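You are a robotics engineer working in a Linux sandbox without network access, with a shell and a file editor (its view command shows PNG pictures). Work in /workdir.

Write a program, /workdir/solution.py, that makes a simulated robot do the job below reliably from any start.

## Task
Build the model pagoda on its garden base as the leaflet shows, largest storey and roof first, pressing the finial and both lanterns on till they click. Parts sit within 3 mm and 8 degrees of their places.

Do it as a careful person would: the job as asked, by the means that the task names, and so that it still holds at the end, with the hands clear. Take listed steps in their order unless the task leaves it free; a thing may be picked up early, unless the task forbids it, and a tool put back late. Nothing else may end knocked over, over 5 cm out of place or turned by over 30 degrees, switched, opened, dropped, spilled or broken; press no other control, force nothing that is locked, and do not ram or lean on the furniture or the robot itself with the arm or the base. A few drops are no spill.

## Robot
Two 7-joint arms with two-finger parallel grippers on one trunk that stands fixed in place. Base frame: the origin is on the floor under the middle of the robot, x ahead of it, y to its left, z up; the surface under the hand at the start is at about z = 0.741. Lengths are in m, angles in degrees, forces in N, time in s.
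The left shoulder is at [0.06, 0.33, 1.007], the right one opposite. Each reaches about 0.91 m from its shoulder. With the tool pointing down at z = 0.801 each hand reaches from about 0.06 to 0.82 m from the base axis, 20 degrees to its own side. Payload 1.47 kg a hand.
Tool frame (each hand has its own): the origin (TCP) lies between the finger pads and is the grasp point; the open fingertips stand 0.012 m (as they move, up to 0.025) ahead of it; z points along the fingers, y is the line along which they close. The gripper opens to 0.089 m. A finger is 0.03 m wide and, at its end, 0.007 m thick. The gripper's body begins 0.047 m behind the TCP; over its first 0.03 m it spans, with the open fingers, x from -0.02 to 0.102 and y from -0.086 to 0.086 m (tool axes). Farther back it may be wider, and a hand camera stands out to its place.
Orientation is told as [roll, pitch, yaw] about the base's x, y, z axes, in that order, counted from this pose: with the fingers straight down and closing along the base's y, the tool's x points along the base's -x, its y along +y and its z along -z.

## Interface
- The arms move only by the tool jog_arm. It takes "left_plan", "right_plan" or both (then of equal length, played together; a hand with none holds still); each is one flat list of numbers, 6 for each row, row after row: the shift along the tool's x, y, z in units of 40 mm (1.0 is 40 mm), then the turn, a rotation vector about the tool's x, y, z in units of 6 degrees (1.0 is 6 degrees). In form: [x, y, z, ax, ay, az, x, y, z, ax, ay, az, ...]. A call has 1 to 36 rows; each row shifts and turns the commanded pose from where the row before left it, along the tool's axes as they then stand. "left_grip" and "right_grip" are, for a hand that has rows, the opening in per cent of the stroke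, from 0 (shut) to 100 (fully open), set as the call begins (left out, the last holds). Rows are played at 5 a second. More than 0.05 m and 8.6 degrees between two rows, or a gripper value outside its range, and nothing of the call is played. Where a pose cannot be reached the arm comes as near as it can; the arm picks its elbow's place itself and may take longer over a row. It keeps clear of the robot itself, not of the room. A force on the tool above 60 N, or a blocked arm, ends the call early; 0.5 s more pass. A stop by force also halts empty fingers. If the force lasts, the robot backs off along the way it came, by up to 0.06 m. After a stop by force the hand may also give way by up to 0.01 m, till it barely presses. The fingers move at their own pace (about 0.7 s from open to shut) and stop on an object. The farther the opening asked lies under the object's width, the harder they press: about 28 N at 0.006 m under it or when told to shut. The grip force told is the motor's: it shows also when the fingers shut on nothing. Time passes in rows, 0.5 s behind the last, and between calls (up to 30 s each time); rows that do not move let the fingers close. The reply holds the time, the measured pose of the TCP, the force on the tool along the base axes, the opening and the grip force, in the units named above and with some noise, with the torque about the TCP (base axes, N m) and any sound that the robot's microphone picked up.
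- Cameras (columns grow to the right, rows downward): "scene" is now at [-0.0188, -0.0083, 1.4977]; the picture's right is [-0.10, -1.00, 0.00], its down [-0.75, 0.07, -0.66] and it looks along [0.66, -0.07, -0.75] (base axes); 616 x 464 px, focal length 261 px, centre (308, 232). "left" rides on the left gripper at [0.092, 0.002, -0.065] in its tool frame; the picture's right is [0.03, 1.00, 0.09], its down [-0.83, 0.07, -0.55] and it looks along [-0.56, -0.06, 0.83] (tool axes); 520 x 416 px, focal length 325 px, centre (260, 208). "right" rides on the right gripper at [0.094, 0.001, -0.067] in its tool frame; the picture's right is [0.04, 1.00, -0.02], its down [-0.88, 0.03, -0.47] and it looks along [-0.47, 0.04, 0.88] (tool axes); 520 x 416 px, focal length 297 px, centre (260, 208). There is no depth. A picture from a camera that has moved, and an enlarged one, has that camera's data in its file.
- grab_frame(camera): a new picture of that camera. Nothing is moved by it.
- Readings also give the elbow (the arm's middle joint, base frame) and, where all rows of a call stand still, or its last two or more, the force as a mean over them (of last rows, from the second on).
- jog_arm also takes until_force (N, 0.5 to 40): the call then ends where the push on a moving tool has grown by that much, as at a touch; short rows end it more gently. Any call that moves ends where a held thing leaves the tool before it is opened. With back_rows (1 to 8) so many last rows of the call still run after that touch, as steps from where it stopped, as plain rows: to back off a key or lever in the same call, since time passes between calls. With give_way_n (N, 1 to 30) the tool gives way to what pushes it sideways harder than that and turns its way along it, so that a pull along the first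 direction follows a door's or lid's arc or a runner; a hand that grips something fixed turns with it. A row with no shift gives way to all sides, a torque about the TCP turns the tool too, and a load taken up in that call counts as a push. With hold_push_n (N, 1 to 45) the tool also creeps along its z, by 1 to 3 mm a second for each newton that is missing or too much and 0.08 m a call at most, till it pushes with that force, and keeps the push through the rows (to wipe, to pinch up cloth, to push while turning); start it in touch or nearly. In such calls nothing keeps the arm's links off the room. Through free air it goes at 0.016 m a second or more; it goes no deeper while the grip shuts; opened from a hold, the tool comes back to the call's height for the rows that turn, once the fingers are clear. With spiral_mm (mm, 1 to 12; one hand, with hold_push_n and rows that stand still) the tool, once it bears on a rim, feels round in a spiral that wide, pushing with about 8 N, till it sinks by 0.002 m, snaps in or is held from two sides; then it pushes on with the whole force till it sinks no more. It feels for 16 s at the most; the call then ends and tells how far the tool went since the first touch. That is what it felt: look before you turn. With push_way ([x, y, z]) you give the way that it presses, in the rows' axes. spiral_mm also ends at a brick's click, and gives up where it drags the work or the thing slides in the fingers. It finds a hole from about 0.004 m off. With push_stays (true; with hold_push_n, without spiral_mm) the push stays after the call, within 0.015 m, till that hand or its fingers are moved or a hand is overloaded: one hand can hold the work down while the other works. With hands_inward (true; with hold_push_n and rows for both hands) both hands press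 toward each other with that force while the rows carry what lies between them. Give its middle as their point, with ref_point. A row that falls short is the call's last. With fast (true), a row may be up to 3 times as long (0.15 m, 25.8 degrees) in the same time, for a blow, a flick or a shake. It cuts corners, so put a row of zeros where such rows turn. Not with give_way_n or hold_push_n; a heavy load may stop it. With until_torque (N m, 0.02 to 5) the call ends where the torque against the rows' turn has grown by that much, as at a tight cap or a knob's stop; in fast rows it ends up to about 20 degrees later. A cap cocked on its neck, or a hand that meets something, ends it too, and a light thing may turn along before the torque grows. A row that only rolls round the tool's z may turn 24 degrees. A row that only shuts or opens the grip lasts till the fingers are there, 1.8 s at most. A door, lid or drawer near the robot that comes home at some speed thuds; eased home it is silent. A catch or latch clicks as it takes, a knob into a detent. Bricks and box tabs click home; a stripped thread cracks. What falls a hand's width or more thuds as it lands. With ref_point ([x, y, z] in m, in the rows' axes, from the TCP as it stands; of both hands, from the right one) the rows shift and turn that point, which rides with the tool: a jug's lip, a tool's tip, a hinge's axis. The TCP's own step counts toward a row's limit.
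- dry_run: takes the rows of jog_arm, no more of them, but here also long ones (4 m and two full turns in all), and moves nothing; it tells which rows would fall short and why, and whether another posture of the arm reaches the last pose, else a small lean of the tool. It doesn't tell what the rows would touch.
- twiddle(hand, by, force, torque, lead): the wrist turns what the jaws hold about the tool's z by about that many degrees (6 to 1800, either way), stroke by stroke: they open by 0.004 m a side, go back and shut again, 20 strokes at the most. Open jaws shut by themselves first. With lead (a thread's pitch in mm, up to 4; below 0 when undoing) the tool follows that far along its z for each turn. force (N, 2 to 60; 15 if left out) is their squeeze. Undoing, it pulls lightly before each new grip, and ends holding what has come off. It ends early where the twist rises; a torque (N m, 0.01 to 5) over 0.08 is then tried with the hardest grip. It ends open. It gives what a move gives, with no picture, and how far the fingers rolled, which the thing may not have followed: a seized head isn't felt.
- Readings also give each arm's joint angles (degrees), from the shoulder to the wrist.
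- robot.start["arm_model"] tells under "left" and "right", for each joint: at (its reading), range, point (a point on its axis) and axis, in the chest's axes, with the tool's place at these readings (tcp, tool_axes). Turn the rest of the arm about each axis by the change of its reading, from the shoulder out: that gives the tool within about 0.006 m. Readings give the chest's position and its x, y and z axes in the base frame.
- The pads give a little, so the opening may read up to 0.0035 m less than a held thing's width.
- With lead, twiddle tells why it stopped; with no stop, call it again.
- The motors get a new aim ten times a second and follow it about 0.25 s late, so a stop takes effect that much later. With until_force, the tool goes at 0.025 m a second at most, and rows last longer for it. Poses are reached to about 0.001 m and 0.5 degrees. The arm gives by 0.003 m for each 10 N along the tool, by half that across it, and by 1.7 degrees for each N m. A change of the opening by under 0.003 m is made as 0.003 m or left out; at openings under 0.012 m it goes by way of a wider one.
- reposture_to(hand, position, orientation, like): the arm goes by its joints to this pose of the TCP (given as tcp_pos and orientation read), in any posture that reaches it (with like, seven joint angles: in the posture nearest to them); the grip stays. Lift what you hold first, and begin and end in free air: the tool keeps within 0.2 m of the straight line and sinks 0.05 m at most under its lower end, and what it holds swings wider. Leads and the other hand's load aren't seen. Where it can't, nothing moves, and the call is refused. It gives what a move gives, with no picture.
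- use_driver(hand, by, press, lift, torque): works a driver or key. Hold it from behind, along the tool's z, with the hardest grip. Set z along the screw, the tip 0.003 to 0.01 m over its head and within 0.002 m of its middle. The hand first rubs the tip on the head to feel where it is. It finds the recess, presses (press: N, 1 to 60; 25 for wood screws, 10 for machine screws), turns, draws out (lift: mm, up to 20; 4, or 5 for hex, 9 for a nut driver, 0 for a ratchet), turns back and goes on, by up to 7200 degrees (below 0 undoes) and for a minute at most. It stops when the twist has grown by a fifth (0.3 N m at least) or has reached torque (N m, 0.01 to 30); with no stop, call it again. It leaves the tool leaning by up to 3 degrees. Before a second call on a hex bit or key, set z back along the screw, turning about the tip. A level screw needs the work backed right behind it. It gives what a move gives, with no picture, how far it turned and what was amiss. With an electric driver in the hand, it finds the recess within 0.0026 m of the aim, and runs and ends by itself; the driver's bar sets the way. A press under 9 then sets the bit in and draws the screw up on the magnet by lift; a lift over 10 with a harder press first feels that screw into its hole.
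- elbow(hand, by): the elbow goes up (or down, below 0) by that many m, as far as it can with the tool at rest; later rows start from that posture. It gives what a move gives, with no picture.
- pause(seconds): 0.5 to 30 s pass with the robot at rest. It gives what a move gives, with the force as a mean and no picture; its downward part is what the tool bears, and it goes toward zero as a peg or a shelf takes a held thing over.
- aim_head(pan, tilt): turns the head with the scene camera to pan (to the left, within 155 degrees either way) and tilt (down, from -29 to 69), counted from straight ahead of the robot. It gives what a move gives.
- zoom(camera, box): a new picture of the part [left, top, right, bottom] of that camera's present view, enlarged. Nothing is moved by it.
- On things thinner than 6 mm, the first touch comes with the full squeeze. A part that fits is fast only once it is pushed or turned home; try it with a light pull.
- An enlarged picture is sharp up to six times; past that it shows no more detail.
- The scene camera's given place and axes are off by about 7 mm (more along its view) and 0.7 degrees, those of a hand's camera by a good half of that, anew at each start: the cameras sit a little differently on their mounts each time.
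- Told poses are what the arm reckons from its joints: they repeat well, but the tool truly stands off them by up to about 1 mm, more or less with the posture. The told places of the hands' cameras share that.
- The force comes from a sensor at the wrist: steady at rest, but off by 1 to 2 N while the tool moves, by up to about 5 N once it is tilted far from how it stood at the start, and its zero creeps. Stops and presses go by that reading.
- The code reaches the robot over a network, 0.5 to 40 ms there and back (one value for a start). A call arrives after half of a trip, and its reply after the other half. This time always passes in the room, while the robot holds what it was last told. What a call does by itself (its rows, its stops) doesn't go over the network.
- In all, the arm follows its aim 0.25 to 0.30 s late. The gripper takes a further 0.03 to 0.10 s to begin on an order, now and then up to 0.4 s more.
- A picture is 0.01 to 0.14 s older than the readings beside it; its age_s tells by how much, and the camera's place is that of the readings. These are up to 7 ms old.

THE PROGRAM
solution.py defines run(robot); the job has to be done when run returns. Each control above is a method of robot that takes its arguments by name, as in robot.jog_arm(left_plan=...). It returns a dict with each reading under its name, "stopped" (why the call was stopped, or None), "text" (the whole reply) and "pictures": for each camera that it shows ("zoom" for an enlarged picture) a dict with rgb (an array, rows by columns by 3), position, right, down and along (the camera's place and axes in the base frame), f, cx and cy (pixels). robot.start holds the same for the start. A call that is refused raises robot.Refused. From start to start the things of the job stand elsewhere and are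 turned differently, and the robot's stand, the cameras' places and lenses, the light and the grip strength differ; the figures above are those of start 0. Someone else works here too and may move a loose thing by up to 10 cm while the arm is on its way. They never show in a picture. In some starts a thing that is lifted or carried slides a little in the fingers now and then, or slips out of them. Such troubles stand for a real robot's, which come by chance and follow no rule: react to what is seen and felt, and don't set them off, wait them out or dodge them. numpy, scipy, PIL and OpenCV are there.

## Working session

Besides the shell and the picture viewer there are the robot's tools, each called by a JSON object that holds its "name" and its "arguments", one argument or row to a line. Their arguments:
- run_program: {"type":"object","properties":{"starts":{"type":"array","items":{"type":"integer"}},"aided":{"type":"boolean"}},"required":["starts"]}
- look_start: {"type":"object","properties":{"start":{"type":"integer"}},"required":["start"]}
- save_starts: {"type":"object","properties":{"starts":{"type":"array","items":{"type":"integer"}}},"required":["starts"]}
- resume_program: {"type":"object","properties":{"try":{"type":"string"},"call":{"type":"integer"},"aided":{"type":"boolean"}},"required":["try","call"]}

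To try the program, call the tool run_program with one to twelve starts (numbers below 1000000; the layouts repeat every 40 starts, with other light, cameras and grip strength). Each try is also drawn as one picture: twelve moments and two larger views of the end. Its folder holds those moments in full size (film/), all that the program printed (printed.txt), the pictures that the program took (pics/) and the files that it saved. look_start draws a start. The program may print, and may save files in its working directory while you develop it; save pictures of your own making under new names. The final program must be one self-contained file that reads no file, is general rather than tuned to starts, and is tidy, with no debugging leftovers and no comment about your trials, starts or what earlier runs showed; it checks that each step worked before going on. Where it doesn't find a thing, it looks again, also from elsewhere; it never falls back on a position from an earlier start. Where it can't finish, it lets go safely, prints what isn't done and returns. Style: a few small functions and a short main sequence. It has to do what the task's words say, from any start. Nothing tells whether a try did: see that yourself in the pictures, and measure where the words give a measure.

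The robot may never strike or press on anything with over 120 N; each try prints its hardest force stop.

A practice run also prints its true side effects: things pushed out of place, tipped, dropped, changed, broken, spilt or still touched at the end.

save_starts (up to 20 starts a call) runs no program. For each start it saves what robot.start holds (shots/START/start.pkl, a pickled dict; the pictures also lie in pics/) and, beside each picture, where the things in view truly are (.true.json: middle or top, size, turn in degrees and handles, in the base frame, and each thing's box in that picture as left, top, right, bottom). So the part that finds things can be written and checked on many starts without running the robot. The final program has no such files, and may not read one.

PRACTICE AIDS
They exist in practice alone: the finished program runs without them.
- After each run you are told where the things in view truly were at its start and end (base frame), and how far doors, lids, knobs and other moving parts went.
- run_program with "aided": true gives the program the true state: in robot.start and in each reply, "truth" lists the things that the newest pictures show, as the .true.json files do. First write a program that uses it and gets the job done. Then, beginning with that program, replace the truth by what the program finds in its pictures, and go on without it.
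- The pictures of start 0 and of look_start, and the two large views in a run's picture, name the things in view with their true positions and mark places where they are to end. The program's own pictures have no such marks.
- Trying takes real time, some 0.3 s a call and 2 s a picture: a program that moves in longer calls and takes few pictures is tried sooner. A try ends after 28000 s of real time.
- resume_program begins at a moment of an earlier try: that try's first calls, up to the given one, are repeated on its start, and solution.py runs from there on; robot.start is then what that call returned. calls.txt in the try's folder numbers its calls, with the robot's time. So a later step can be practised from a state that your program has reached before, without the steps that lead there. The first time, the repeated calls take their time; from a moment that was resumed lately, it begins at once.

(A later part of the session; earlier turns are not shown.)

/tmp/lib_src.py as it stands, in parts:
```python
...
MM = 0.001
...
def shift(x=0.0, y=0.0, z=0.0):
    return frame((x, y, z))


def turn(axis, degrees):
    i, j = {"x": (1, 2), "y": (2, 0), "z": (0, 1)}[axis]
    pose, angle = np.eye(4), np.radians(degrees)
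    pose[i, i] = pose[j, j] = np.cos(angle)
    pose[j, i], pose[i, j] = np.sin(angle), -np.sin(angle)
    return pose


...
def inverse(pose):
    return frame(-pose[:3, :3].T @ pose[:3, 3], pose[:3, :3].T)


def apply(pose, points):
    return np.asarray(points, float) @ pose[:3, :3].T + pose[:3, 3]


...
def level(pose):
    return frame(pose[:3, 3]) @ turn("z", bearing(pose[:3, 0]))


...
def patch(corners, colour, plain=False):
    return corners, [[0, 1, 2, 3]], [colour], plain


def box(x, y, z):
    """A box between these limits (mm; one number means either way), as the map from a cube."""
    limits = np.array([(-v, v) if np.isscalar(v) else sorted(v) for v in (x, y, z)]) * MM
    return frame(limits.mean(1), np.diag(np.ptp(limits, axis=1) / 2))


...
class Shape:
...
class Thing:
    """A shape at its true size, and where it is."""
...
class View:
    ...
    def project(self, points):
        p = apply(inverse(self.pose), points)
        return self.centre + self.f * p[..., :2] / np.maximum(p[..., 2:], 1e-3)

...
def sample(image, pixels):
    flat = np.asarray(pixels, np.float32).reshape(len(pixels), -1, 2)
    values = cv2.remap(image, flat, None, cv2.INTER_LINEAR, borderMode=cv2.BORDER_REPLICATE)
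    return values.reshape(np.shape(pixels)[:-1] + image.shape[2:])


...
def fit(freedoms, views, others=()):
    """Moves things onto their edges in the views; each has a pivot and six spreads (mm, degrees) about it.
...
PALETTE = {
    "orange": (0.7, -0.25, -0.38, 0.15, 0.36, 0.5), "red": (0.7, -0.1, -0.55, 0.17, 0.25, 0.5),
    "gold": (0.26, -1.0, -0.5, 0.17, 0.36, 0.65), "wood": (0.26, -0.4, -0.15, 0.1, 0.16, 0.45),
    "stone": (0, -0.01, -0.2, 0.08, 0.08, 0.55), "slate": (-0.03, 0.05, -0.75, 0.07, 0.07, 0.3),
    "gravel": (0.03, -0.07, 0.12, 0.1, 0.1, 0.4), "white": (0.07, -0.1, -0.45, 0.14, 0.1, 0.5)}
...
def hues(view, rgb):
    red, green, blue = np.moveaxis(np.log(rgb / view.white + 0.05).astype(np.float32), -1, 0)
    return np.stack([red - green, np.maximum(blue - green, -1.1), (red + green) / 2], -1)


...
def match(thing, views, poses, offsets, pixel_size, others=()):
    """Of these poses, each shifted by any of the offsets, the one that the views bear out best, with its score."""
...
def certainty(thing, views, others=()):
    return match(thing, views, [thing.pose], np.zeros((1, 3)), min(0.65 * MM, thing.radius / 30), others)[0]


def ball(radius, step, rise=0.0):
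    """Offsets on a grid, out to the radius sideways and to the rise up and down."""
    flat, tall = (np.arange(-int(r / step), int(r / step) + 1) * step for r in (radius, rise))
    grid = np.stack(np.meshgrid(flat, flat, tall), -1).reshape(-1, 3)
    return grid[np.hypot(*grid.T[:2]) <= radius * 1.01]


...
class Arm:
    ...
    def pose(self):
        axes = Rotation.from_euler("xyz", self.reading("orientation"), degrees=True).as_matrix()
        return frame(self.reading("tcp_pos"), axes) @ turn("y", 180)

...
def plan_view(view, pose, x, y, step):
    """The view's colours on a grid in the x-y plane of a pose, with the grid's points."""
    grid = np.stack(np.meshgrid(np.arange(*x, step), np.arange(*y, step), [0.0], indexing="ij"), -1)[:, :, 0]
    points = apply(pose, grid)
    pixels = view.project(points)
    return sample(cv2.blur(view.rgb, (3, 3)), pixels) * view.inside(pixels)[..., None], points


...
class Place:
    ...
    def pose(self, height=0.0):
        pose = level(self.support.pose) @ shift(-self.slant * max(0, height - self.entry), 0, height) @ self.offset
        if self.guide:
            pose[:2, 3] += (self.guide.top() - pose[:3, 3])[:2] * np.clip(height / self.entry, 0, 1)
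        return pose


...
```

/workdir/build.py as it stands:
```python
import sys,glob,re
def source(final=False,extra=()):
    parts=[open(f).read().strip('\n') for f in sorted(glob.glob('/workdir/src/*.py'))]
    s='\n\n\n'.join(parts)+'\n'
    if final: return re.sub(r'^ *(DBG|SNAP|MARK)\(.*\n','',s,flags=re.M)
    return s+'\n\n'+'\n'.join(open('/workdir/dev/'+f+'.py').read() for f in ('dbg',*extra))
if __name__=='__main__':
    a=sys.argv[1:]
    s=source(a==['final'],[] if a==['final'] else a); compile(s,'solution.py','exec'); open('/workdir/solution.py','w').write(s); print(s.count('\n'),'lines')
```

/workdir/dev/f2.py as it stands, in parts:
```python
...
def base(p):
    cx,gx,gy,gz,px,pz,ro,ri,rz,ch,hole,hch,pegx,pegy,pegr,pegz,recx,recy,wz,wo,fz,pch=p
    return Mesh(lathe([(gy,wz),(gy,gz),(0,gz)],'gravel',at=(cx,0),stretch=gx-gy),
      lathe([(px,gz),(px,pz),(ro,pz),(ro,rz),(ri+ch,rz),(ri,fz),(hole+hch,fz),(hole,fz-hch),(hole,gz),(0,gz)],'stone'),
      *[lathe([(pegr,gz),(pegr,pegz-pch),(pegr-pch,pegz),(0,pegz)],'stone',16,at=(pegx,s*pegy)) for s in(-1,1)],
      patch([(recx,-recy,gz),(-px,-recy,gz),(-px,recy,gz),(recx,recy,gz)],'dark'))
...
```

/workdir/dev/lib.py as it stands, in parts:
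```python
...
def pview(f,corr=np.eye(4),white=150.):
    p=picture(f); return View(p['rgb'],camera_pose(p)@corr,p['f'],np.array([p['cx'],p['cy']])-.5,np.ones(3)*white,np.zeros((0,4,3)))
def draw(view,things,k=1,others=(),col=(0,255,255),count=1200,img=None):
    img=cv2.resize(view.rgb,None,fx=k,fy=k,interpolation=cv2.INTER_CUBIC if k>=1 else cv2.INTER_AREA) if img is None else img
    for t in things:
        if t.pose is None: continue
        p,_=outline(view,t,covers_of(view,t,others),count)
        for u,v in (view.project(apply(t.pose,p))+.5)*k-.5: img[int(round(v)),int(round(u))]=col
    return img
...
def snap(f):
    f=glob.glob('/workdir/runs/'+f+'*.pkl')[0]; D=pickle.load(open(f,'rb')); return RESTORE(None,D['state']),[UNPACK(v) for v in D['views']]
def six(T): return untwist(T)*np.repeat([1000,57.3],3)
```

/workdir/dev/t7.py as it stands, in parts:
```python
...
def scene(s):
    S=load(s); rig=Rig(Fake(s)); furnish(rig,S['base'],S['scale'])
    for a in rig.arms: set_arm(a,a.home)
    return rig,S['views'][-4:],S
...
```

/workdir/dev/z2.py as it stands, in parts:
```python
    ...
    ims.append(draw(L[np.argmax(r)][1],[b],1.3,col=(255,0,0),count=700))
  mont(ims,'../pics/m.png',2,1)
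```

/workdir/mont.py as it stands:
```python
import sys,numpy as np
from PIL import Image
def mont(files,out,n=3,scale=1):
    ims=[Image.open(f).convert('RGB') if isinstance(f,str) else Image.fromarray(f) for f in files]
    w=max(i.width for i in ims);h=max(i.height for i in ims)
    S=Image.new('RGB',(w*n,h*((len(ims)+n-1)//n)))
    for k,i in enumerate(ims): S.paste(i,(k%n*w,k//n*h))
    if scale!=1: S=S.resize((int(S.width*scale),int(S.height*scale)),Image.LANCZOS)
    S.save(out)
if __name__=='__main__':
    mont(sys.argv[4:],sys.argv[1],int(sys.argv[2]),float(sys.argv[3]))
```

```bash
cd /workdir && cat src/c_vision.py
```

```text
# ---------------------------------------------------------------- pictures and edge fitting

class View:
    """A picture with its camera's pose, and the faces of whatever may hide things in it."""

    def __init__(self, rgb, pose, f, centre, white, covers):
        self.rgb, self.pose, self.f, self.centre, self.white, self.covers = rgb, pose, f, centre, white, covers
        self.size = np.array(rgb.shape[1::-1])

    def tones(self):
        return cv2.GaussianBlur(np.sqrt(self.rgb.astype(np.float32) + 12) * 20, (0, 0), 0.8)

    def project(self, points):
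        p = apply(inverse(self.pose), points)
        return self.centre + self.f * p[..., :2] / np.maximum(p[..., 2:], 1e-3)

    def rays(self, pixels):
        d = (np.asarray(pixels, float) - self.centre) / self.f
        return np.concatenate([d, np.ones_like(d[..., :1])], -1) @ self.pose[:3, :3].T

    def on_level(self, pixels, height):
        d = self.rays(pixels)
        return self.pose[:3, 3] + d * (height - self.pose[2, 3]) / np.minimum(d[..., 2:], -1e-3)

    def inside(self, pixels, margin=3):
        return ((pixels >= margin) & (pixels <= self.size - 1 - margin)).all(-1)

    def pixel_size(self, point):
        return np.maximum(apply(inverse(self.pose), point)[..., 2], 0.02) / self.f

    def crop(self, point, pixel_size, half):
        """The part of the view round a point, with pixels of the given size there."""
        factor, middle = self.pixel_size(point) / pixel_size, self.project(point)
        side = int(round((2 * half + 1) / factor))
        factor = (2 * half + 1) / side
        rgb = cv2.resize(cv2.getRectSubPix(self.rgb, (side, side), tuple(middle)), (2 * half + 1,) * 2,
                         interpolation=cv2.INTER_AREA if factor < 1 else cv2.INTER_CUBIC)
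        return View(rgb, self.pose, self.f * factor, half + (self.centre - middle) * factor, self.white, self.covers)


def sample(image, pixels):
    flat = np.asarray(pixels, np.float32).reshape(len(pixels), -1, 2)
    values = cv2.remap(image, flat, None, cv2.INTER_LINEAR, borderMode=cv2.BORDER_REPLICATE)
    return values.reshape(np.shape(pixels)[:-1] + image.shape[2:])


def first_hit(quads, rays):
    """Depth and index of the nearest quadrilateral that each ray meets from its front (camera frame, z = 1)."""
    depth, index = np.full(len(rays), np.inf), np.full(len(rays), -1)
    normals = np.cross(quads[:, 2] - quads[:, 0], quads[:, 3] - quads[:, 1])
    offsets = (normals * quads.mean(1)).sum(1)
    flat = quads[..., :2] / np.maximum(quads[..., 2:], 1e-3)
    near = np.flatnonzero((offsets < 0) & (quads[..., 2].max(1) > 0.01)
                          & (flat.max(1) >= rays[:, :2].min(0, initial=9)).all(1)
                          & (flat.min(1) <= rays[:, :2].max(0, initial=-9)).all(1))
    if len(near):
        walls = np.cross(quads[near], np.roll(quads[near], -1, 1))
        within = np.logical_and.reduce([rays @ walls[:, k].T <= 1e-15 for k in range(4)])
        ray, face = np.nonzero(within)
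        face = near[face]
        hits = offsets[face] / np.minimum((normals[face] * rays[ray]).sum(1), -1e-15)
        order = np.argsort(-hits)
        depth[ray[order]], index[ray[order]] = hits[order], face[order]
    return depth, index


def seen_from(view, points, quads, slack):
    """Which of the points (base frame) no quadrilateral hides."""
    to_camera = inverse(view.pose)
    p = apply(to_camera, points)
    return first_hit(apply(to_camera, quads), p / np.maximum(p[:, 2:], 1e-3))[0] > p[:, 2] - slack


def outline(view, thing, covers=(), count=400):
    """Points on the edges that the view shows of a thing, and the edges' directions, in the thing's frame."""
    mesh, points = thing.mesh, thing.points()
    eye = apply(inverse(thing.pose), view.pose[:3, 3])
    a, b = ((mesh.normals * (eye - mesh.points[mesh.faces[:, 0]])).sum(1) > 0)[mesh.sides.T]
    edges = mesh.edges[(a != b) | ((mesh.sharp | mesh.border) & a)]
    ends = view.project(points)[edges]
    run = np.r_[0, np.cumsum(np.minimum(np.linalg.norm(ends[:, 1] - ends[:, 0], axis=1), 2000) + 1e-9)]
    spacing = max(2.0, run[-1] / count / 10)
    stops = np.arange(0.7, run[-1], spacing)
    k = np.searchsorted(run, stops) - 1
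    begin, end = mesh.points[edges[k].T]
    spots = begin + (end - begin) * ((stops - run[k]) / (run[k + 1] - run[k]))[:, None]
    placed = apply(thing.pose, spots)
    pixels = view.project(placed)
    keep = view.inside(pixels)
    strides = np.linalg.norm(pixels - np.roll(pixels, 1, 0), axis=1).clip(0, spacing) * keep
    keep &= np.diff(np.cumsum(strides) // max(1.9, strides.sum() / count), prepend=0) > 0
    for quads, slack in ((points[mesh.faces], 0.4 * MM), (covers, 1.0 * MM)):
        if len(quads):
            keep[keep] = seen_from(view, placed[keep], quads, slack)
    return spots[keep], unit(end - begin)[keep]


def across(view, pose, points, tangents):
    """Pixels of edge points, and the directions across the edges in the picture."""
    pixels = view.project(apply(pose, points))
    along = unit(view.project(apply(pose, points + tangents * 1e-4)) - pixels)
    return pixels, along[:, ::-1] * (1, -1)


def edge_offsets(view, pixels, normals, reach):
    """How far along each normal an edge lies that agrees with the others (pixels), and how clear it is (0 to 1)."""
    steps = np.arange(-int(reach) - 3, int(reach) + 4)
    sideways = normals[:, ::-1] * (1, -1)
    grid = (pixels[:, None, None] + steps[:, None, None] * normals[:, None, None]
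            + np.array([-3, -1.5, 0, 1.5, 3])[:, None] * sideways[:, None, None])
    tones = sample(view.tones, grid)
    slope = np.linalg.norm((tones[:, 2:] - tones[:, :-2]).mean(2), axis=2) / 2
    skew = np.linalg.norm(tones[:, 1:-1, 3] - tones[:, 1:-1, 1], axis=2) / 3
    before, here, after = slope[:, :-2], slope[:, 1:-1], slope[:, 2:]
    clear = here ** 2 / (here ** 2 + 9 + 6 * skew[:, 1:-1] ** 2) * ((here >= before) & (here > after))
    places = steps[2:-2] + np.clip(0.5 * (after - before) / np.maximum(2 * here - before - after, 1e-6), -1, 1)
    rows, shifts = np.arange(len(pixels)), ball(reach, max(1, reach / 10))[:, :2]
    votes = cv2.GaussianBlur(clear, (5, 1), 1)[rows, np.round(shifts @ normals.T).astype(int) - steps[2]].sum(1)
    common = normals @ shifts[(votes * np.exp(-0.15 * (shifts ** 2).sum(1) / reach ** 2)).argmax()]
    best = (clear * here ** 0.4 / (1 + ((places - common[:, None]) / (1 + 0.3 * reach)) ** 2) ** 2).argmax(1)
    return places[rows, best], clear[rows, best]


class Sighting:
    """The picture's edges that lie nearest to a thing's outline."""

    def __init__(self, view, thing, others, reach):
        self.view, self.thing = view, thing
        self.points, tangents = outline(view, thing, covers_of(view, thing, others))
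        pixels, self.normals = across(view, thing.pose, self.points, tangents)
        self.sizes = view.pixel_size(apply(thing.pose, self.points))
        self.reach, offsets, self.clear = 2.0, np.zeros(0), np.zeros(0)
        if len(pixels):
            self.reach = max(2.0, reach / np.median(self.sizes))
            offsets, self.clear = edge_offsets(view, pixels, self.normals, self.reach)
        self.found = pixels + self.normals * offsets[:, None]
        self.weights = self.clear / (0.16 + (0.1 * MM / self.sizes) ** 2) * 30 / (30 + len(pixels))

    def misses(self):
        return ((self.view.project(apply(self.thing.pose, self.points)) - self.found) * self.normals).sum(1)


def covers_of(view, thing, others):
    """The faces, of the robot and of other things, that lie near the line of sight to a thing."""
    eye, centre = view.pose[:3, 3], thing.centre()
    near = [other.faces() for other in others if other.mesh is not thing.mesh and other.pose is not None
            and np.linalg.norm(np.cross(other.centre() - eye, unit(centre - eye))) < other.radius + thing.radius]
    return np.concatenate([view.covers] + near)


def adjust(arrange, x, spreads, sightings, tolerance=0.3):
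    """One robust least-squares step; arrange(x) puts things and cameras in place, x is 0 within its spreads."""
    def misses(values):
        arrange(values)
        return np.concatenate([sighting.misses() for sighting in sightings])

    now, step, eye = misses(x), np.zeros(len(x)), np.eye(len(x))
    slopes = np.array([(misses(x + row * spreads * 1e-3) - now) * 1e3 for row in eye])
    weights = np.concatenate([sighting.weights for sighting in sightings])
    widths = np.concatenate([np.full(len(s.points), s.reach * tolerance) for s in sightings])
    for k in range(6):
        trusted = slopes * weights / (1 + ((now + step @ slopes) / widths / (2 if k < 2 else 1)) ** 2) ** 2
        step = -np.linalg.solve(trusted @ slopes.T + eye, trusted @ now + x / spreads)
    arrange(x + step * spreads)
    return x + step * spreads


def fit(freedoms, views, others=()):
    """Moves things onto their edges in the views; each has a pivot and six spreads (mm, degrees) about it.
    The views may shift a little too, and are returned so."""
    things, views = [thing for thing, _, _ in freedoms], [copy.copy(view) for view in views if view.tones.size]
    poses, eyes = [thing.pose for thing in things], [view.pose for view in views]
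    spreads = np.concatenate([np.r_[np.multiply(s[:3], MM), np.radians(s[3:])] for _, _, s in freedoms]
                             + [np.full(3 * len(views), 0.5 * MM)])

    def arrange(x):
        for (thing, pivot, _), pose, motion in zip(freedoms, poses, x[:6 * len(things)].reshape(-1, 6)):
            thing.pose = pivot @ twist(motion) @ np.linalg.solve(pivot, pose)
        for view, eye, offset in zip(views, eyes, x[6 * len(things):].reshape(-1, 3)):
            view.pose = frame(offset) @ eye

    x = np.zeros(len(spreads))
    for reach in (3, 3, 2, 1.5, 1, 0.7, 0.5):
        x = adjust(arrange, x, spreads, [Sighting(view, thing, [*things, *others], reach * MM)
                                         for view in views for thing in things])
    return views
```

```bash
cd /workdir/dev && cat > l1.py <<'E'
from lib import *
ims=[]
for f in sys.argv[1:]:
    rig,V=snap(f+'/s001')
    P=rig.base.pose@shift(0.1035,0,-0.007)@turn('y',26)@turn('y',90)   # x down the slope
    row=[]
    for v in V[-2:]:
        rgb,pts=plan_view(v,P,(-0.12,0.04),(-0.55,0.05),0.0015)
        rgb=np.ascontiguousarray(np.uint8(rgb)[:,::-1]); rgb[80,::4]=(255,0,0); rgb[::4,int((50+15)/1.5)]=(255,0,0); rgb[::4,int((50+495)/1.5)]=(255,0,0)
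        row.append(rgb)
    im=np.hstack(row); cv2.putText(im,f,(5,100),0,0.45,(255,255,0),1); ims.append(im)
mont(ims,'../pics/m.png',2,1)
E
python3 l1.py $(cd ../runs; ls -d 038_start* 036_start*)
```

```text
(no output)
```

View /workdir/pics/m.png

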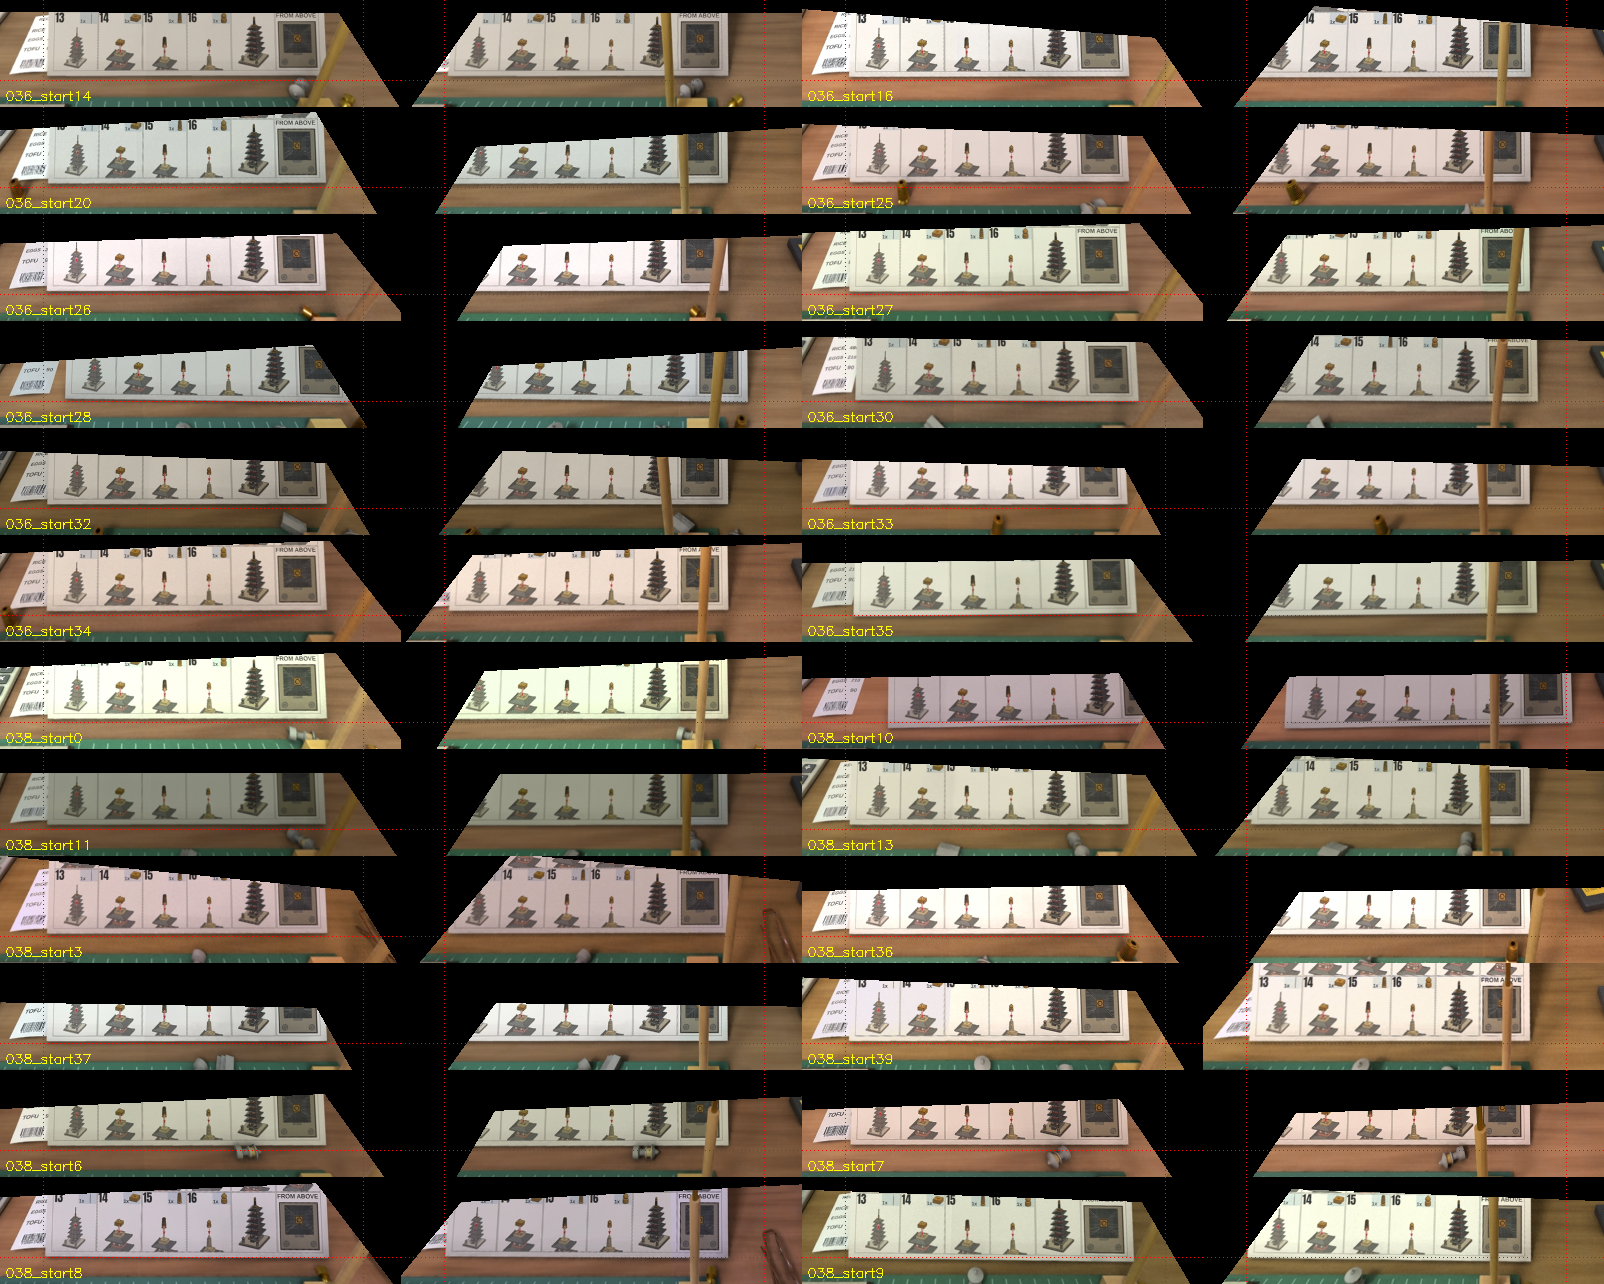

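```bash
cd /workdir/dev && ls ../runs/038_start0/pics | head -8; cat > l2.py <<'E'
from lib import *
def leaflet():
    sheet = patch([(0,-210,0),(0,-210,297),(0,210,297),(0,210,0)], "white")
    return Shape([sheet],[box((0,150),210,(-20,297))],"white")
ims=[]
for f in sys.argv[1:]:
    rig,V=snap(f+'/s001')
    h=pview(sorted(glob.glob(f'../runs/{f}/pics/*scene.png'))[2],rig.head.correction); h.white=rig.head.green*rig.head.grey_by_green
    L=Thing('leaflet',leaflet(),1,rig.base.pose@shift(0.107,-0.25,-0.005)@turn('y',25))
    s,L.pose=match(L,[h],[L.pose],ball(0.08,2*MM),2*MM)
    a=six(inverse(rig.base.pose)@L.pose)
    for _ in range(2): W=fit([(L,L.pose,(5,5,3,0.3,2,1))],[h]+V[-2:],rig.things)
    print(f,round(s,2),a[:2],six(inverse(rig.base.pose)@L.pose),round(rig.base.mm*1000,3))
    if len(ims)<3: ims+=[draw(v,[L],k,count=300,col=(255,0,0)) for v,k in zip(W,(1.68,1,1))]
mont(ims,'../pics/m.png',2,1)
E
python3 l2.py $(cd ../runs; ls -d 038_start* 036_start*)
```

```text
000_left.json
000_left.png
000_right.json
000_right.png
000_scene.json
000_scene.png
010_scene.json
010_scene.png
036_start14 0.27 [ 120.171 -233.311] [ 116.089 -232.722   -1.634   -0.133   29.813   -0.537] 0.997
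036_start16 0.33 [ 119.308 -230.803] [ 121.305 -233.731   -4.192    0.504   28.852    0.422] 1.002
036_start20 0.34 [ 112.454 -227.858] [ 107.945 -230.084   -4.008   -0.137   30.212    0.046] 0.971
036_start25 0.28 [ 116.434 -226.783] [ 118.164 -227.595   -2.408    0.429   26.398    0.192] 0.976
036_start26 0.31 [ 110.611 -225.526] [ 103.925 -227.271    1.116    0.287   30.083    0.347] 1.014
036_start27 0.31 [ 109.133 -228.104] [ 105.838 -229.958   -3.374    0.011   30.292    0.12 ] 1.022
036_start28 0.33 [ 103.545 -258.25 ] [ 100.317 -258.649   -3.638   -0.036   28.331   -0.03 ] 1.024
036_start30 0.29 [ 106.608 -238.006] [ 102.082 -240.042   -3.127   -0.327   29.606   -0.668] 0.968
036_start32 0.28 [ 117.503 -229.175] [ 110.365 -230.085    2.904   -0.166   29.069   -0.099] 1.001
036_start33 0.34 [ 111.85  -224.378] [ 106.056 -221.011   -1.536    0.612   27.904    0.704] 0.96
036_start34 0.3 [ 123.299 -227.498] [ 119.866 -222.61    -1.985   -0.44    27.686   -1.713] 1.022
036_start35 0.3 [ 114.462 -243.342] [ 110.559 -242.339   -3.693   -0.832   29.029   -0.562] 0.971
038_start0 0.32 [ 112.832 -231.945] [ 110.553 -230.518    3.45    -0.365   29.389    0.091] 0.997
038_start10 0.35 [ 107.426 -288.05 ] [ 102.914 -291.008   -1.168   -0.939   28.975   -0.079] 0.996
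038_start11 0.32 [ 109.165 -226.098] [ 107.847 -229.674   -2.65    -0.181   29.693   -0.038] 0.964
038_start13 0.3 [ 108.751 -229.679] [ 108.805 -230.128   -3.445   -0.339   28.967   -0.267] 0.975
038_start3 0.34 [ 105.094 -229.693] [ 105.994 -230.414   -3.747   -0.205   28.96    -0.054] 1.03
038_start36 0.31 [ 115.902 -228.349] [ 108.641 -230.162    1.997   -0.091   29.928    0.021] 1.012
038_start37 0.29 [ 116.123 -231.54 ] [ 114.662 -230.985   -3.815   -0.995   27.937   -1.218] 1.035
038_start39 0.29 [ 117.144 -232.763] [ 112.169 -231.464   -3.795   -1.007   28.704   -1.039] 1.037
038_start6 0.33 [ 119.71  -231.067] [ 114.162 -231.311   -0.094   -0.4     29.883   -0.638] 0.979
038_start7 0.34 [ 115.261 -227.29 ] [ 116.197 -230.316   -2.98     0.695   27.926    0.645] 0.973
038_start8 0.31 [ 101.23  -228.397] [ 100.767 -228.815   -1.845   -0.022   29.803   -0.409] 1.001
038_start9 0.33 [ 102.562 -232.103] [  99.421 -231.516   -0.364   -0.8     27.502   -0.028] 0.998
```

View /workdir/pics/m.png

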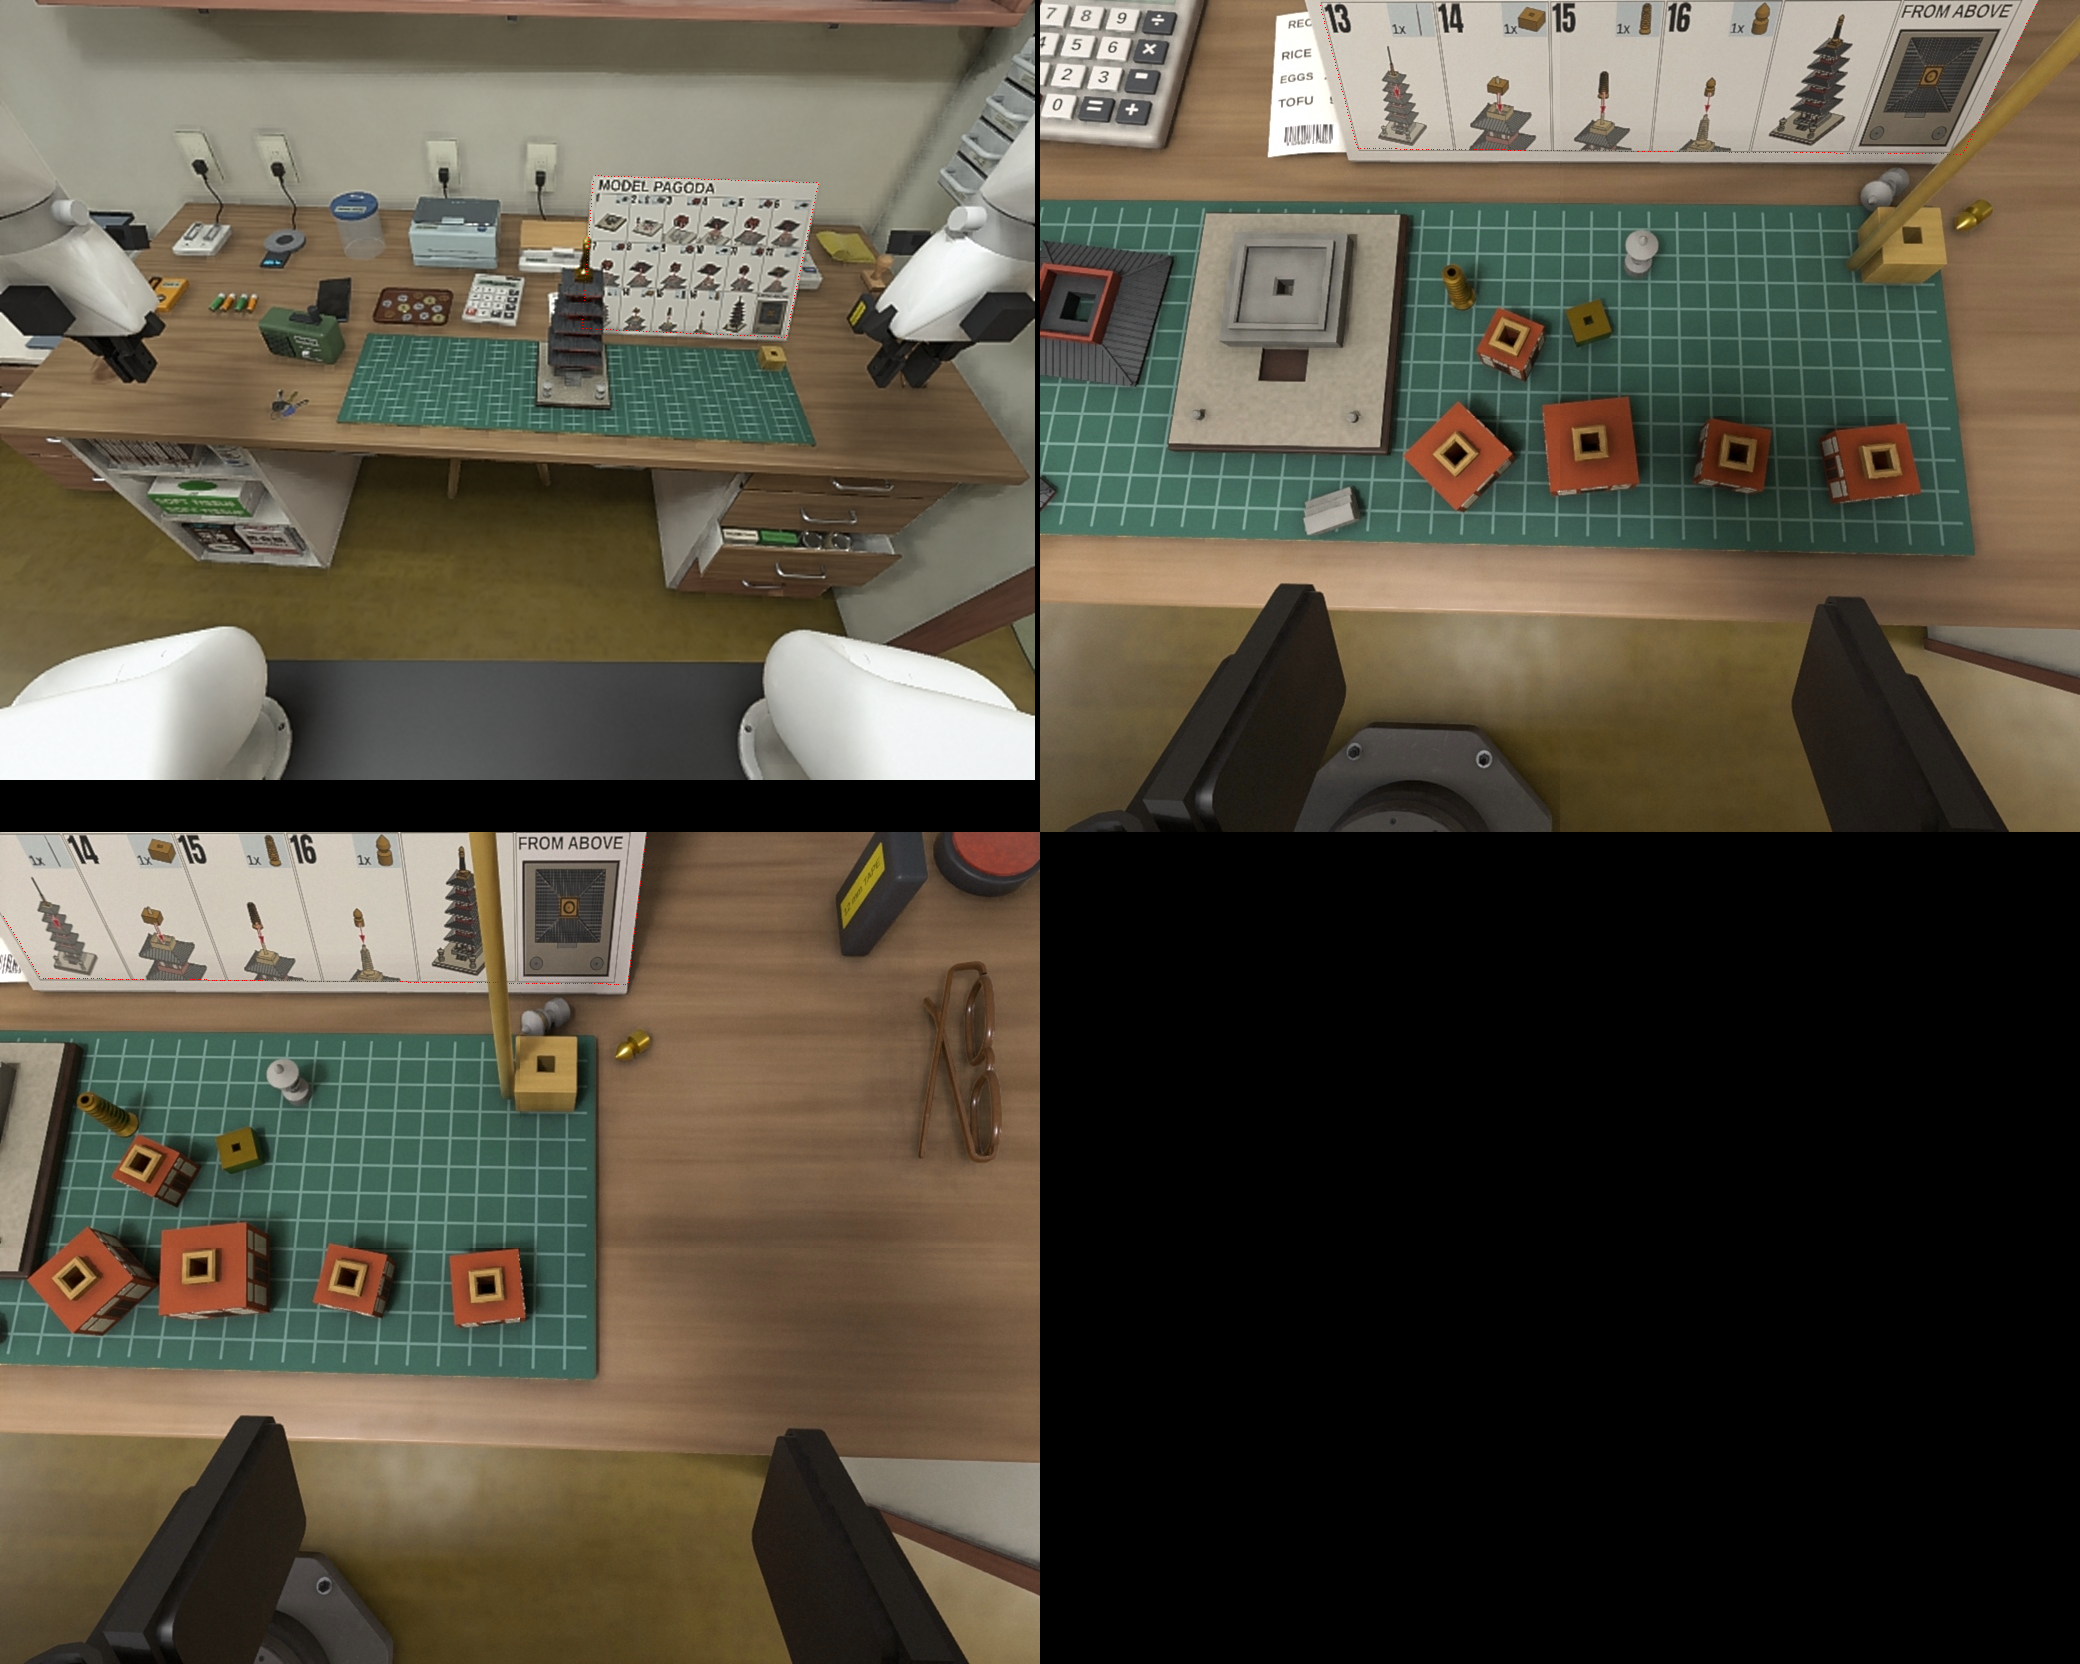

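```bash
cd /workdir/dev && cat > l2.py <<'E'
from lib import *
import os
H=float(os.environ.get('H',297))
def leaflet():
    sheet = patch([(0,-210,0),(0,-210,H),(0,210,H),(0,210,0)], "paper")
    return Shape([sheet],[box((0,150),210,(-20,297))],"paper")
PALETTE['paper']=(0,-0.03,0.4,0.1,0.1,0.45)
ims=[]
for f in sys.argv[1:]:
    rig,V=snap(f+'/s001')
    h=pview(sorted(glob.glob(f'../runs/{f}/pics/*scene.png'))[1],rig.head.correction); h.white=rig.head.green*rig.head.grey_by_green
    L=Thing('leaflet',leaflet(),1,rig.base.pose@shift(0.107,-0.25,-0.004)@turn('y',30))
    s,L.pose=match(L,[h],[L.pose],ball(0.08,2*MM),2*MM)
    a=six(inverse(rig.base.pose)@L.pose)
    fit([(L,level(L.pose),(5,5,.01,0.01,.01,.01))],[h],rig.things)
    b=six(inverse(rig.base.pose)@L.pose)
    for _ in range(2): W=fit([(L,L.pose,(5,5,3,0.3,2,1))],[h]+V[-2:],rig.things)
    print(f,round(s,2),a[:2],b[:2],six(inverse(rig.base.pose)@L.pose),round(rig.base.mm*1000,3), hues(h,sample(h.rgb,h.project(apply(L.pose,[[0,-.1,.28]])))))
    if len(ims)<3: ims+=[draw(v,[L],k,count=300,col=(255,0,0))[:450] for v,k in zip(W,(1.68,1,1))]
mont(ims,'../pics/m.png',1,1)
E
python3 l2.py $(cd ../runs; ls -d 038_start* 036_start*)
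```

```text
036_start14 0.4 [ 120.272 -235.308] [ 122.811 -239.871] [ 118.035 -241.835   -3.431    1.      31.021    1.921] 0.997 [[ 0.022 -0.004  0.387]]
036_start16 0.41 [ 121.663 -234.605] [ 124.266 -238.634] [ 120.12  -239.056   -2.006    0.127   31.372   -0.052] 1.002 [[ 0.047 -0.041  0.436]]
036_start20 0.41 [ 112.504 -229.858] [ 107.14  -228.675] [ 107.913 -230.093   -4.034   -0.12    30.21     0.065] 0.971 [[0.094 0.023 0.186]]
036_start25 0.41 [ 121.313 -234.279] [ 126.346 -230.905] [ 126.392 -233.553   -4.19     0.023   30.072   -0.052] 0.976 [[ 0.028 -0.007  0.469]]
036_start26 0.44 [ 111.201 -231.497] [ 104.854 -229.125] [ 106.152 -229.94    -3.056   -0.026   29.929    0.036] 1.014 [[ 0.057 -0.001  0.419]]
036_start27 0.46 [ 105.152 -227.716] [ 104.64 -228.56] [ 105.823 -229.975   -3.39     0.01    30.295    0.119] 1.022 [[ 0.052 -0.007  0.377]]
036_start28 0.38 [ 101.55  -258.384] [  99.172 -259.733] [ 100.083 -258.641   -3.32    -0.011   28.536   -0.008] 1.024 [[ 0.046 -0.005  0.434]]
036_start30 0.39 [ 102.676 -240.136] [ 102.383 -239.486] [ 102.081 -239.959   -3.096   -0.344   29.619   -0.686] 0.968 [[ 0.032 -0.015  0.41 ]]
036_start32 0.42 [ 113.806 -233.457] [ 119.276 -237.281] [ 115.072 -237.595   -2.664    0.345   30.571    0.829] 1.001 [[0.037 0.012 0.55 ]]
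036_start33 0.48 [ 109.201 -230.122] [ 109.065 -228.364] [ 107.5   -229.731   -3.658    0.06    30.965    0.134] 0.96 [[ 0.038 -0.05   0.464]]
036_start34 0.4 [ 118.727 -233.074] [ 124.436 -228.989] [ 119.455 -233.698   -3.429    0.508   30.582    1.448] 1.022 [[ 0.035 -0.033  0.508]]
036_start35 0.41 [ 114.462 -243.342] [ 114.921 -245.381] [ 110.639 -245.147   -3.449   -0.225   30.046    0.07 ] 0.971 [[ 0.008 -0.006  0.499]]
038_start0 0.47 [ 108.814 -229.982] [ 105.469 -229.693] [ 106.624 -230.148   -3.096   -0.188   29.827   -0.155] 0.997 [[ 0.03  -0.018  0.413]]
038_start10 0.43 [ 107.26  -292.047] [ 109.02 -291.59] [ 104.269 -292.986   -2.802   -0.91    29.782   -0.053] 0.996 [[ 0.019 -0.009  0.314]]
038_start11 0.38 [ 108.804 -230.082] [ 106.191 -229.264] [ 107.812 -229.648   -2.623   -0.176   29.729   -0.031] 0.964 [[ 0.051 -0.046  0.317]]
038_start13 0.37 [ 119.134 -232.542] [ 107.663 -230.893] [ 108.028 -230.141   -2.208   -0.061   29.665    0.03 ] 0.975 [[ 0.052 -0.021  0.316]]
038_start3 0.37 [ 105.094 -229.693] [ 103.7   -230.431] [ 105.643 -230.41    -3.202   -0.085   29.309    0.07 ] 1.03 [[ 0.039 -0.062  0.462]]
038_start36 0.43 [ 111.822 -230.182] [ 104.97  -229.406] [ 105.237 -230.069   -3.831   -0.211   29.947   -0.082] 1.012 [[0.029 0.036 0.359]]
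038_start37 0.41 [ 112.127 -231.732] [ 105.165 -230.204] [ 105.237 -229.391   -4.067   -0.233   29.129   -0.158] 1.035 [[0.144 0.047 0.395]]
038_start39 0.42 [ 110.959 -231.444] [ 104.562 -231.114] [ 104.624 -230.      -2.979   -0.03    29.531    0.055] 1.037 [[0.032 0.002 0.506]]
038_start6 0.43 [ 111.73  -231.625] [ 107.473 -229.971] [ 107.881 -230.383   -2.652   -0.189   29.834   -0.072] 0.979 [[ 0.064 -0.049  0.236]]
038_start7 0.43 [ 111.739 -233.582] [ 107.116 -230.703] [ 109.019 -230.627   -2.149   -0.148   29.744   -0.141] 0.973 [[ 0.054 -0.041  0.403]]
038_start8 0.39 [ 111.521 -231.573] [ 100.481 -229.385] [ 100.77  -228.795   -1.842   -0.023   29.799   -0.41 ] 1.001 [[0.04  0.016 0.279]]
038_start9 0.44 [ 100.563 -232.152] [  96.668 -232.558] [  97.077 -230.269   -2.997    0.14    29.96    -0.882] 0.998 [[ 0.07  -0.003  0.456]]
```

```bash
cd /workdir/dev && cat > l2.py <<'E'
from lib import *
import os
def leaflet():
    sheets=[patch(apply(turn("y",30),[(0,m-210,m),(0,m-210,297-m),(0,210-m,297-m),(0,210-m,m)]), "paper") for m in (0,float(os.environ.get('M',8)))]
    return Shape(sheets,[turn("y",30)@box((0,150),210,(-20,297))],"paper")
PALETTE['paper']=(0.04,-0.01,0.4,0.1,0.1,0.45)
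ims=[]
for f in sys.argv[1:]:
    rig,V=snap(f+'/s001'); t=time.time()
    L=Thing('leaflet',leaflet(),1,rig.base.pose@shift(0.105,-0.25,-0.003))
    s,L.pose=match(L,V,[L.pose],ball(0.08,1*MM),1*MM,rig.things)
    a=six(inverse(rig.base.pose)@L.pose)
    W=fit([(L,L.pose,(2,2,.01,0.01,.01,.5))],V,rig.things)
    print(f,round(s,2),a[:2],six(inverse(rig.base.pose)@L.pose)[[0,1,5]],round(rig.base.mm*1000,3),round(certainty(L,W,rig.things),2),round(time.time()-t,1))
    if len(ims)<3: ims+=[draw(v,[L],1,count=300,col=(255,0,0))[:250] for v in W[-2:]]
mont(ims,'../pics/m.png',1,1)
E
python3 l2.py $(cd ../runs; ls -d 038_start* 036_start*)
```

```text
036_start14 0.47 [ 106.186 -233.919] [ 108.137 -231.617    0.183] 0.997 0.44 2.2
036_start16 0.41 [ 107.713 -235.695] [ 106.828 -238.671    0.089] 1.002 0.4 2.0
036_start20 0.35 [ 107.777 -240.929] [ 107.432 -239.853    0.153] 0.971 0.3 1.9
036_start25 0.39 [ 110.484 -236.291] [ 109.254 -232.172    0.111] 0.976 0.39 2.0
036_start26 0.44 [ 104.422 -233.979] [ 106.028 -230.234    0.068] 1.014 0.42 1.9
036_start27 0.4 [ 106.551 -234.075] [ 105.547 -230.41     0.125] 1.022 0.46 1.9
036_start28 0.36 [ 103.34  -255.123] [ 102.429 -256.752   -0.794] 1.024 0.34 1.9
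036_start30 0.41 [ 103.772 -243.036] [ 102.759 -241.191   -0.267] 0.968 0.43 1.9
036_start32 0.38 [ 105.822 -233.896] [ 107.124 -230.941    0.088] 1.001 0.46 2.0
036_start33 0.41 [ 102.345 -237.633] [ 107.019 -238.407    0.068] 0.96 0.36 2.1
036_start34 0.35 [ 106.479 -235.073] [ 108.038 -231.183    0.177] 1.022 0.38 2.0
036_start35 0.37 [ 100.25  -241.372] [ 102.218 -240.243    0.601] 0.971 0.43 2.0
038_start0 0.35 [ 105.87  -235.991] [ 107.053 -238.617    0.046] 0.997 0.38 2.0
038_start10 0.35 [  93.767 -279.56 ] [  96.181 -282.909    1.053] 0.996 0.4 1.9
038_start11 0.39 [ 102.911 -228.725] [ 104.775 -228.253   -0.229] 0.964 0.33 2.5
038_start13 0.4 [ 108.301 -234.537] [ 108.517 -230.513    0.092] 0.975 0.38 2.0
038_start3 0.4 [ 106.658 -234.086] [ 105.658 -230.474    0.131] 1.03 0.51 2.0
038_start36 0.41 [ 106.619 -235.054] [ 105.944 -238.096    0.088] 1.012 0.36 2.0
038_start37 0.24 [ 101.138 -232.165] [ 105.012 -232.368    0.059] 1.035 0.23 2.0
038_start39 0.44 [ 107.082 -232.66 ] [ 105.54  -229.927    0.053] 1.037 0.51 2.0
038_start6 0.38 [ 108.941 -234.688] [ 108.009 -230.896    0.109] 0.979 0.44 2.2
038_start7 0.38 [ 103.148 -239.111] [ 103.31  -237.54    -0.029] 0.973 0.26 2.1
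038_start8 0.42 [ 103.703 -234.053] [ 101.556 -229.76    -0.301] 1.001 0.48 2.1
038_start9 0.38 [  98.66 -236.15] [  97.6   -238.638   -0.802] 0.998 0.37 2.0
```

```bash
cd /workdir/dev && cat > l2.py <<'E'
from lib import *
import os
def leaflet():
    sheet=patch(apply(turn("y",30),[(0,-210,0),(0,-210,297),(0,210,297),(0,210,0)]), "gravel")
    return Shape([sheet],[turn("y",30)@box((0,150),210,(-20,297))],"gravel")
ims=[]
for f in sys.argv[1:]:
    rig,V=snap(f+'/s001'); t=time.time()
    h=pview(sorted(glob.glob(f'../runs/{f}/pics/*scene.png'))[1],rig.head.correction); h.white=rig.head.green*rig.head.grey_by_green
    V=[h]+V
    for v in V: v.rgb=cv2.morphologyEx(v.rgb,cv2.MORPH_CLOSE,np.ones((7,7))); v.__dict__.pop('tones',None)
    out=[]
    for U in ([h],V[1:],V):
        L=Thing('leaflet',leaflet(),1,rig.base.pose@shift(0.105,-0.25,-0.003))
        s,L.pose=match(L,U,[L.pose],ball(0.08,2*MM),2*MM,rig.things)
        W=fit([(L,L.pose,(3,3,.01,0.01,.01,.5))],U,rig.things)
        out+=[round(s,2),np.round(six(inverse(rig.base.pose)@L.pose)[[0,1,5]],1)]
    print(f,*out)
E
python3 l2.py $(cd ../runs; ls -d 038_start* 036_start*)
```

```text
036_start14 0.3 [ 117.1 -236.5    0. ] 0.5 [ 108.5 -230.9    0.1] 0.35 [ 108.4 -230.8    0.1]
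036_start16 0.35 [ 108.  -230.3   -0.2] 0.44 [ 107.  -230.8    0.1] 0.36 [ 107.  -230.8    0.1]
036_start20 0.33 [ 108.8 -229.5    0.3] 0.44 [ 107.4 -235.2    0.2] 0.34 [ 107.5 -229.5    0.1]
036_start25 0.3 [ 109.2 -231.7   -0.3] 0.37 [ 109.5 -237.3    0.1] 0.29 [ 109.5 -231.5    0.1]
036_start26 0.33 [ 108.3 -230.1    0.1] 0.43 [ 106.1 -236.6    0. ] 0.34 [ 106.2 -229.9    0.1]
036_start27 0.35 [ 105.3 -228.     0. ] 0.39 [ 105.3 -236.1    0.1] 0.33 [ 105.4 -229.1    0.1]
036_start28 0.34 [ 102.1 -259.2   -0.4] 0.45 [ 102.4 -257.5   -0.8] 0.37 [ 102.3 -257.6   -0.8]
036_start30 0.28 [ 103.9 -240.5   -0.1] 0.49 [ 102.5 -240.2   -0.3] 0.34 [ 102.6 -240.1   -0.3]
036_start32 0.31 [ 107.4 -231.    -0. ] 0.43 [ 107.4 -237.4    0.1] 0.33 [ 107.3 -230.3    0.1]
036_start33 0.36 [ 107.3 -226.6    0. ] 0.49 [ 107.3 -236.4    0.1] 0.36 [ 107.6 -229.1    0.1]
036_start34 0.31 [ 106.6 -231.6   -0.2] 0.38 [ 108.2 -231.     0.2] 0.32 [ 108.1 -230.9    0.2]
036_start35 0.32 [ 101.  -239.9    0. ] 0.46 [ 102.4 -240.4    0.6] 0.37 [ 102.3 -240.4    0.6]
038_start0 0.35 [ 107.1 -230.1    0.1] 0.38 [ 107.2 -238.5    0.1] 0.34 [ 107.2 -230.3    0.1]
038_start10 0.33 [ 100.2 -290.     0.1] 0.41 [  96.2 -278.9    1.1] 0.31 [  96.4 -291.1    1.1]
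038_start11 0.32 [ 107.6 -229.    -0.1] 0.49 [ 107.1 -236.4    0.1] 0.4 [ 108.5 -229.3    0.1]
038_start13 0.29 [ 113.  -232.2   -0.2] 0.45 [ 108.8 -230.3    0.1] 0.33 [ 108.8 -230.4    0.1]
038_start3 0.31 [ 105.6 -230.1   -0.2] 0.54 [ 105.7 -230.2    0.1] 0.34 [ 105.7 -230.3    0.1]
038_start36 0.35 [ 110.  -230.5    0. ] 0.43 [ 105.9 -237.1    0.1] 0.35 [ 106.  -229.8    0.1]
038_start37 0.36 [ 107.9 -230.1   -0.2] 0.26 [ 105.2 -237.6    0.1] 0.36 [ 105.3 -229.5    0.1]
038_start39 0.3 [ 105.5 -230.8   -0.1] 0.47 [ 105.5 -230.     0.1] 0.33 [ 109.7 -231.5    0.1]
038_start6 0.35 [ 109.9 -230.    -0.2] 0.48 [ 108.1 -230.1    0.1] 0.38 [ 108.1 -230.1    0.1]
038_start7 0.33 [ 108.5 -230.4   -0.1] 0.47 [ 108.9 -238.4    0. ] 0.36 [ 108.9 -230.7    0. ]
038_start8 0.28 [ 101.  -228.9   -0.2] 0.52 [ 101.5 -229.4   -0.3] 0.35 [ 101.4 -229.2   -0.3]
038_start9 0.35 [ 100.1 -232.7   -0.3] 0.39 [  97.6 -238.4   -0.8] 0.35 [  97.7 -230.3   -0.8]
```

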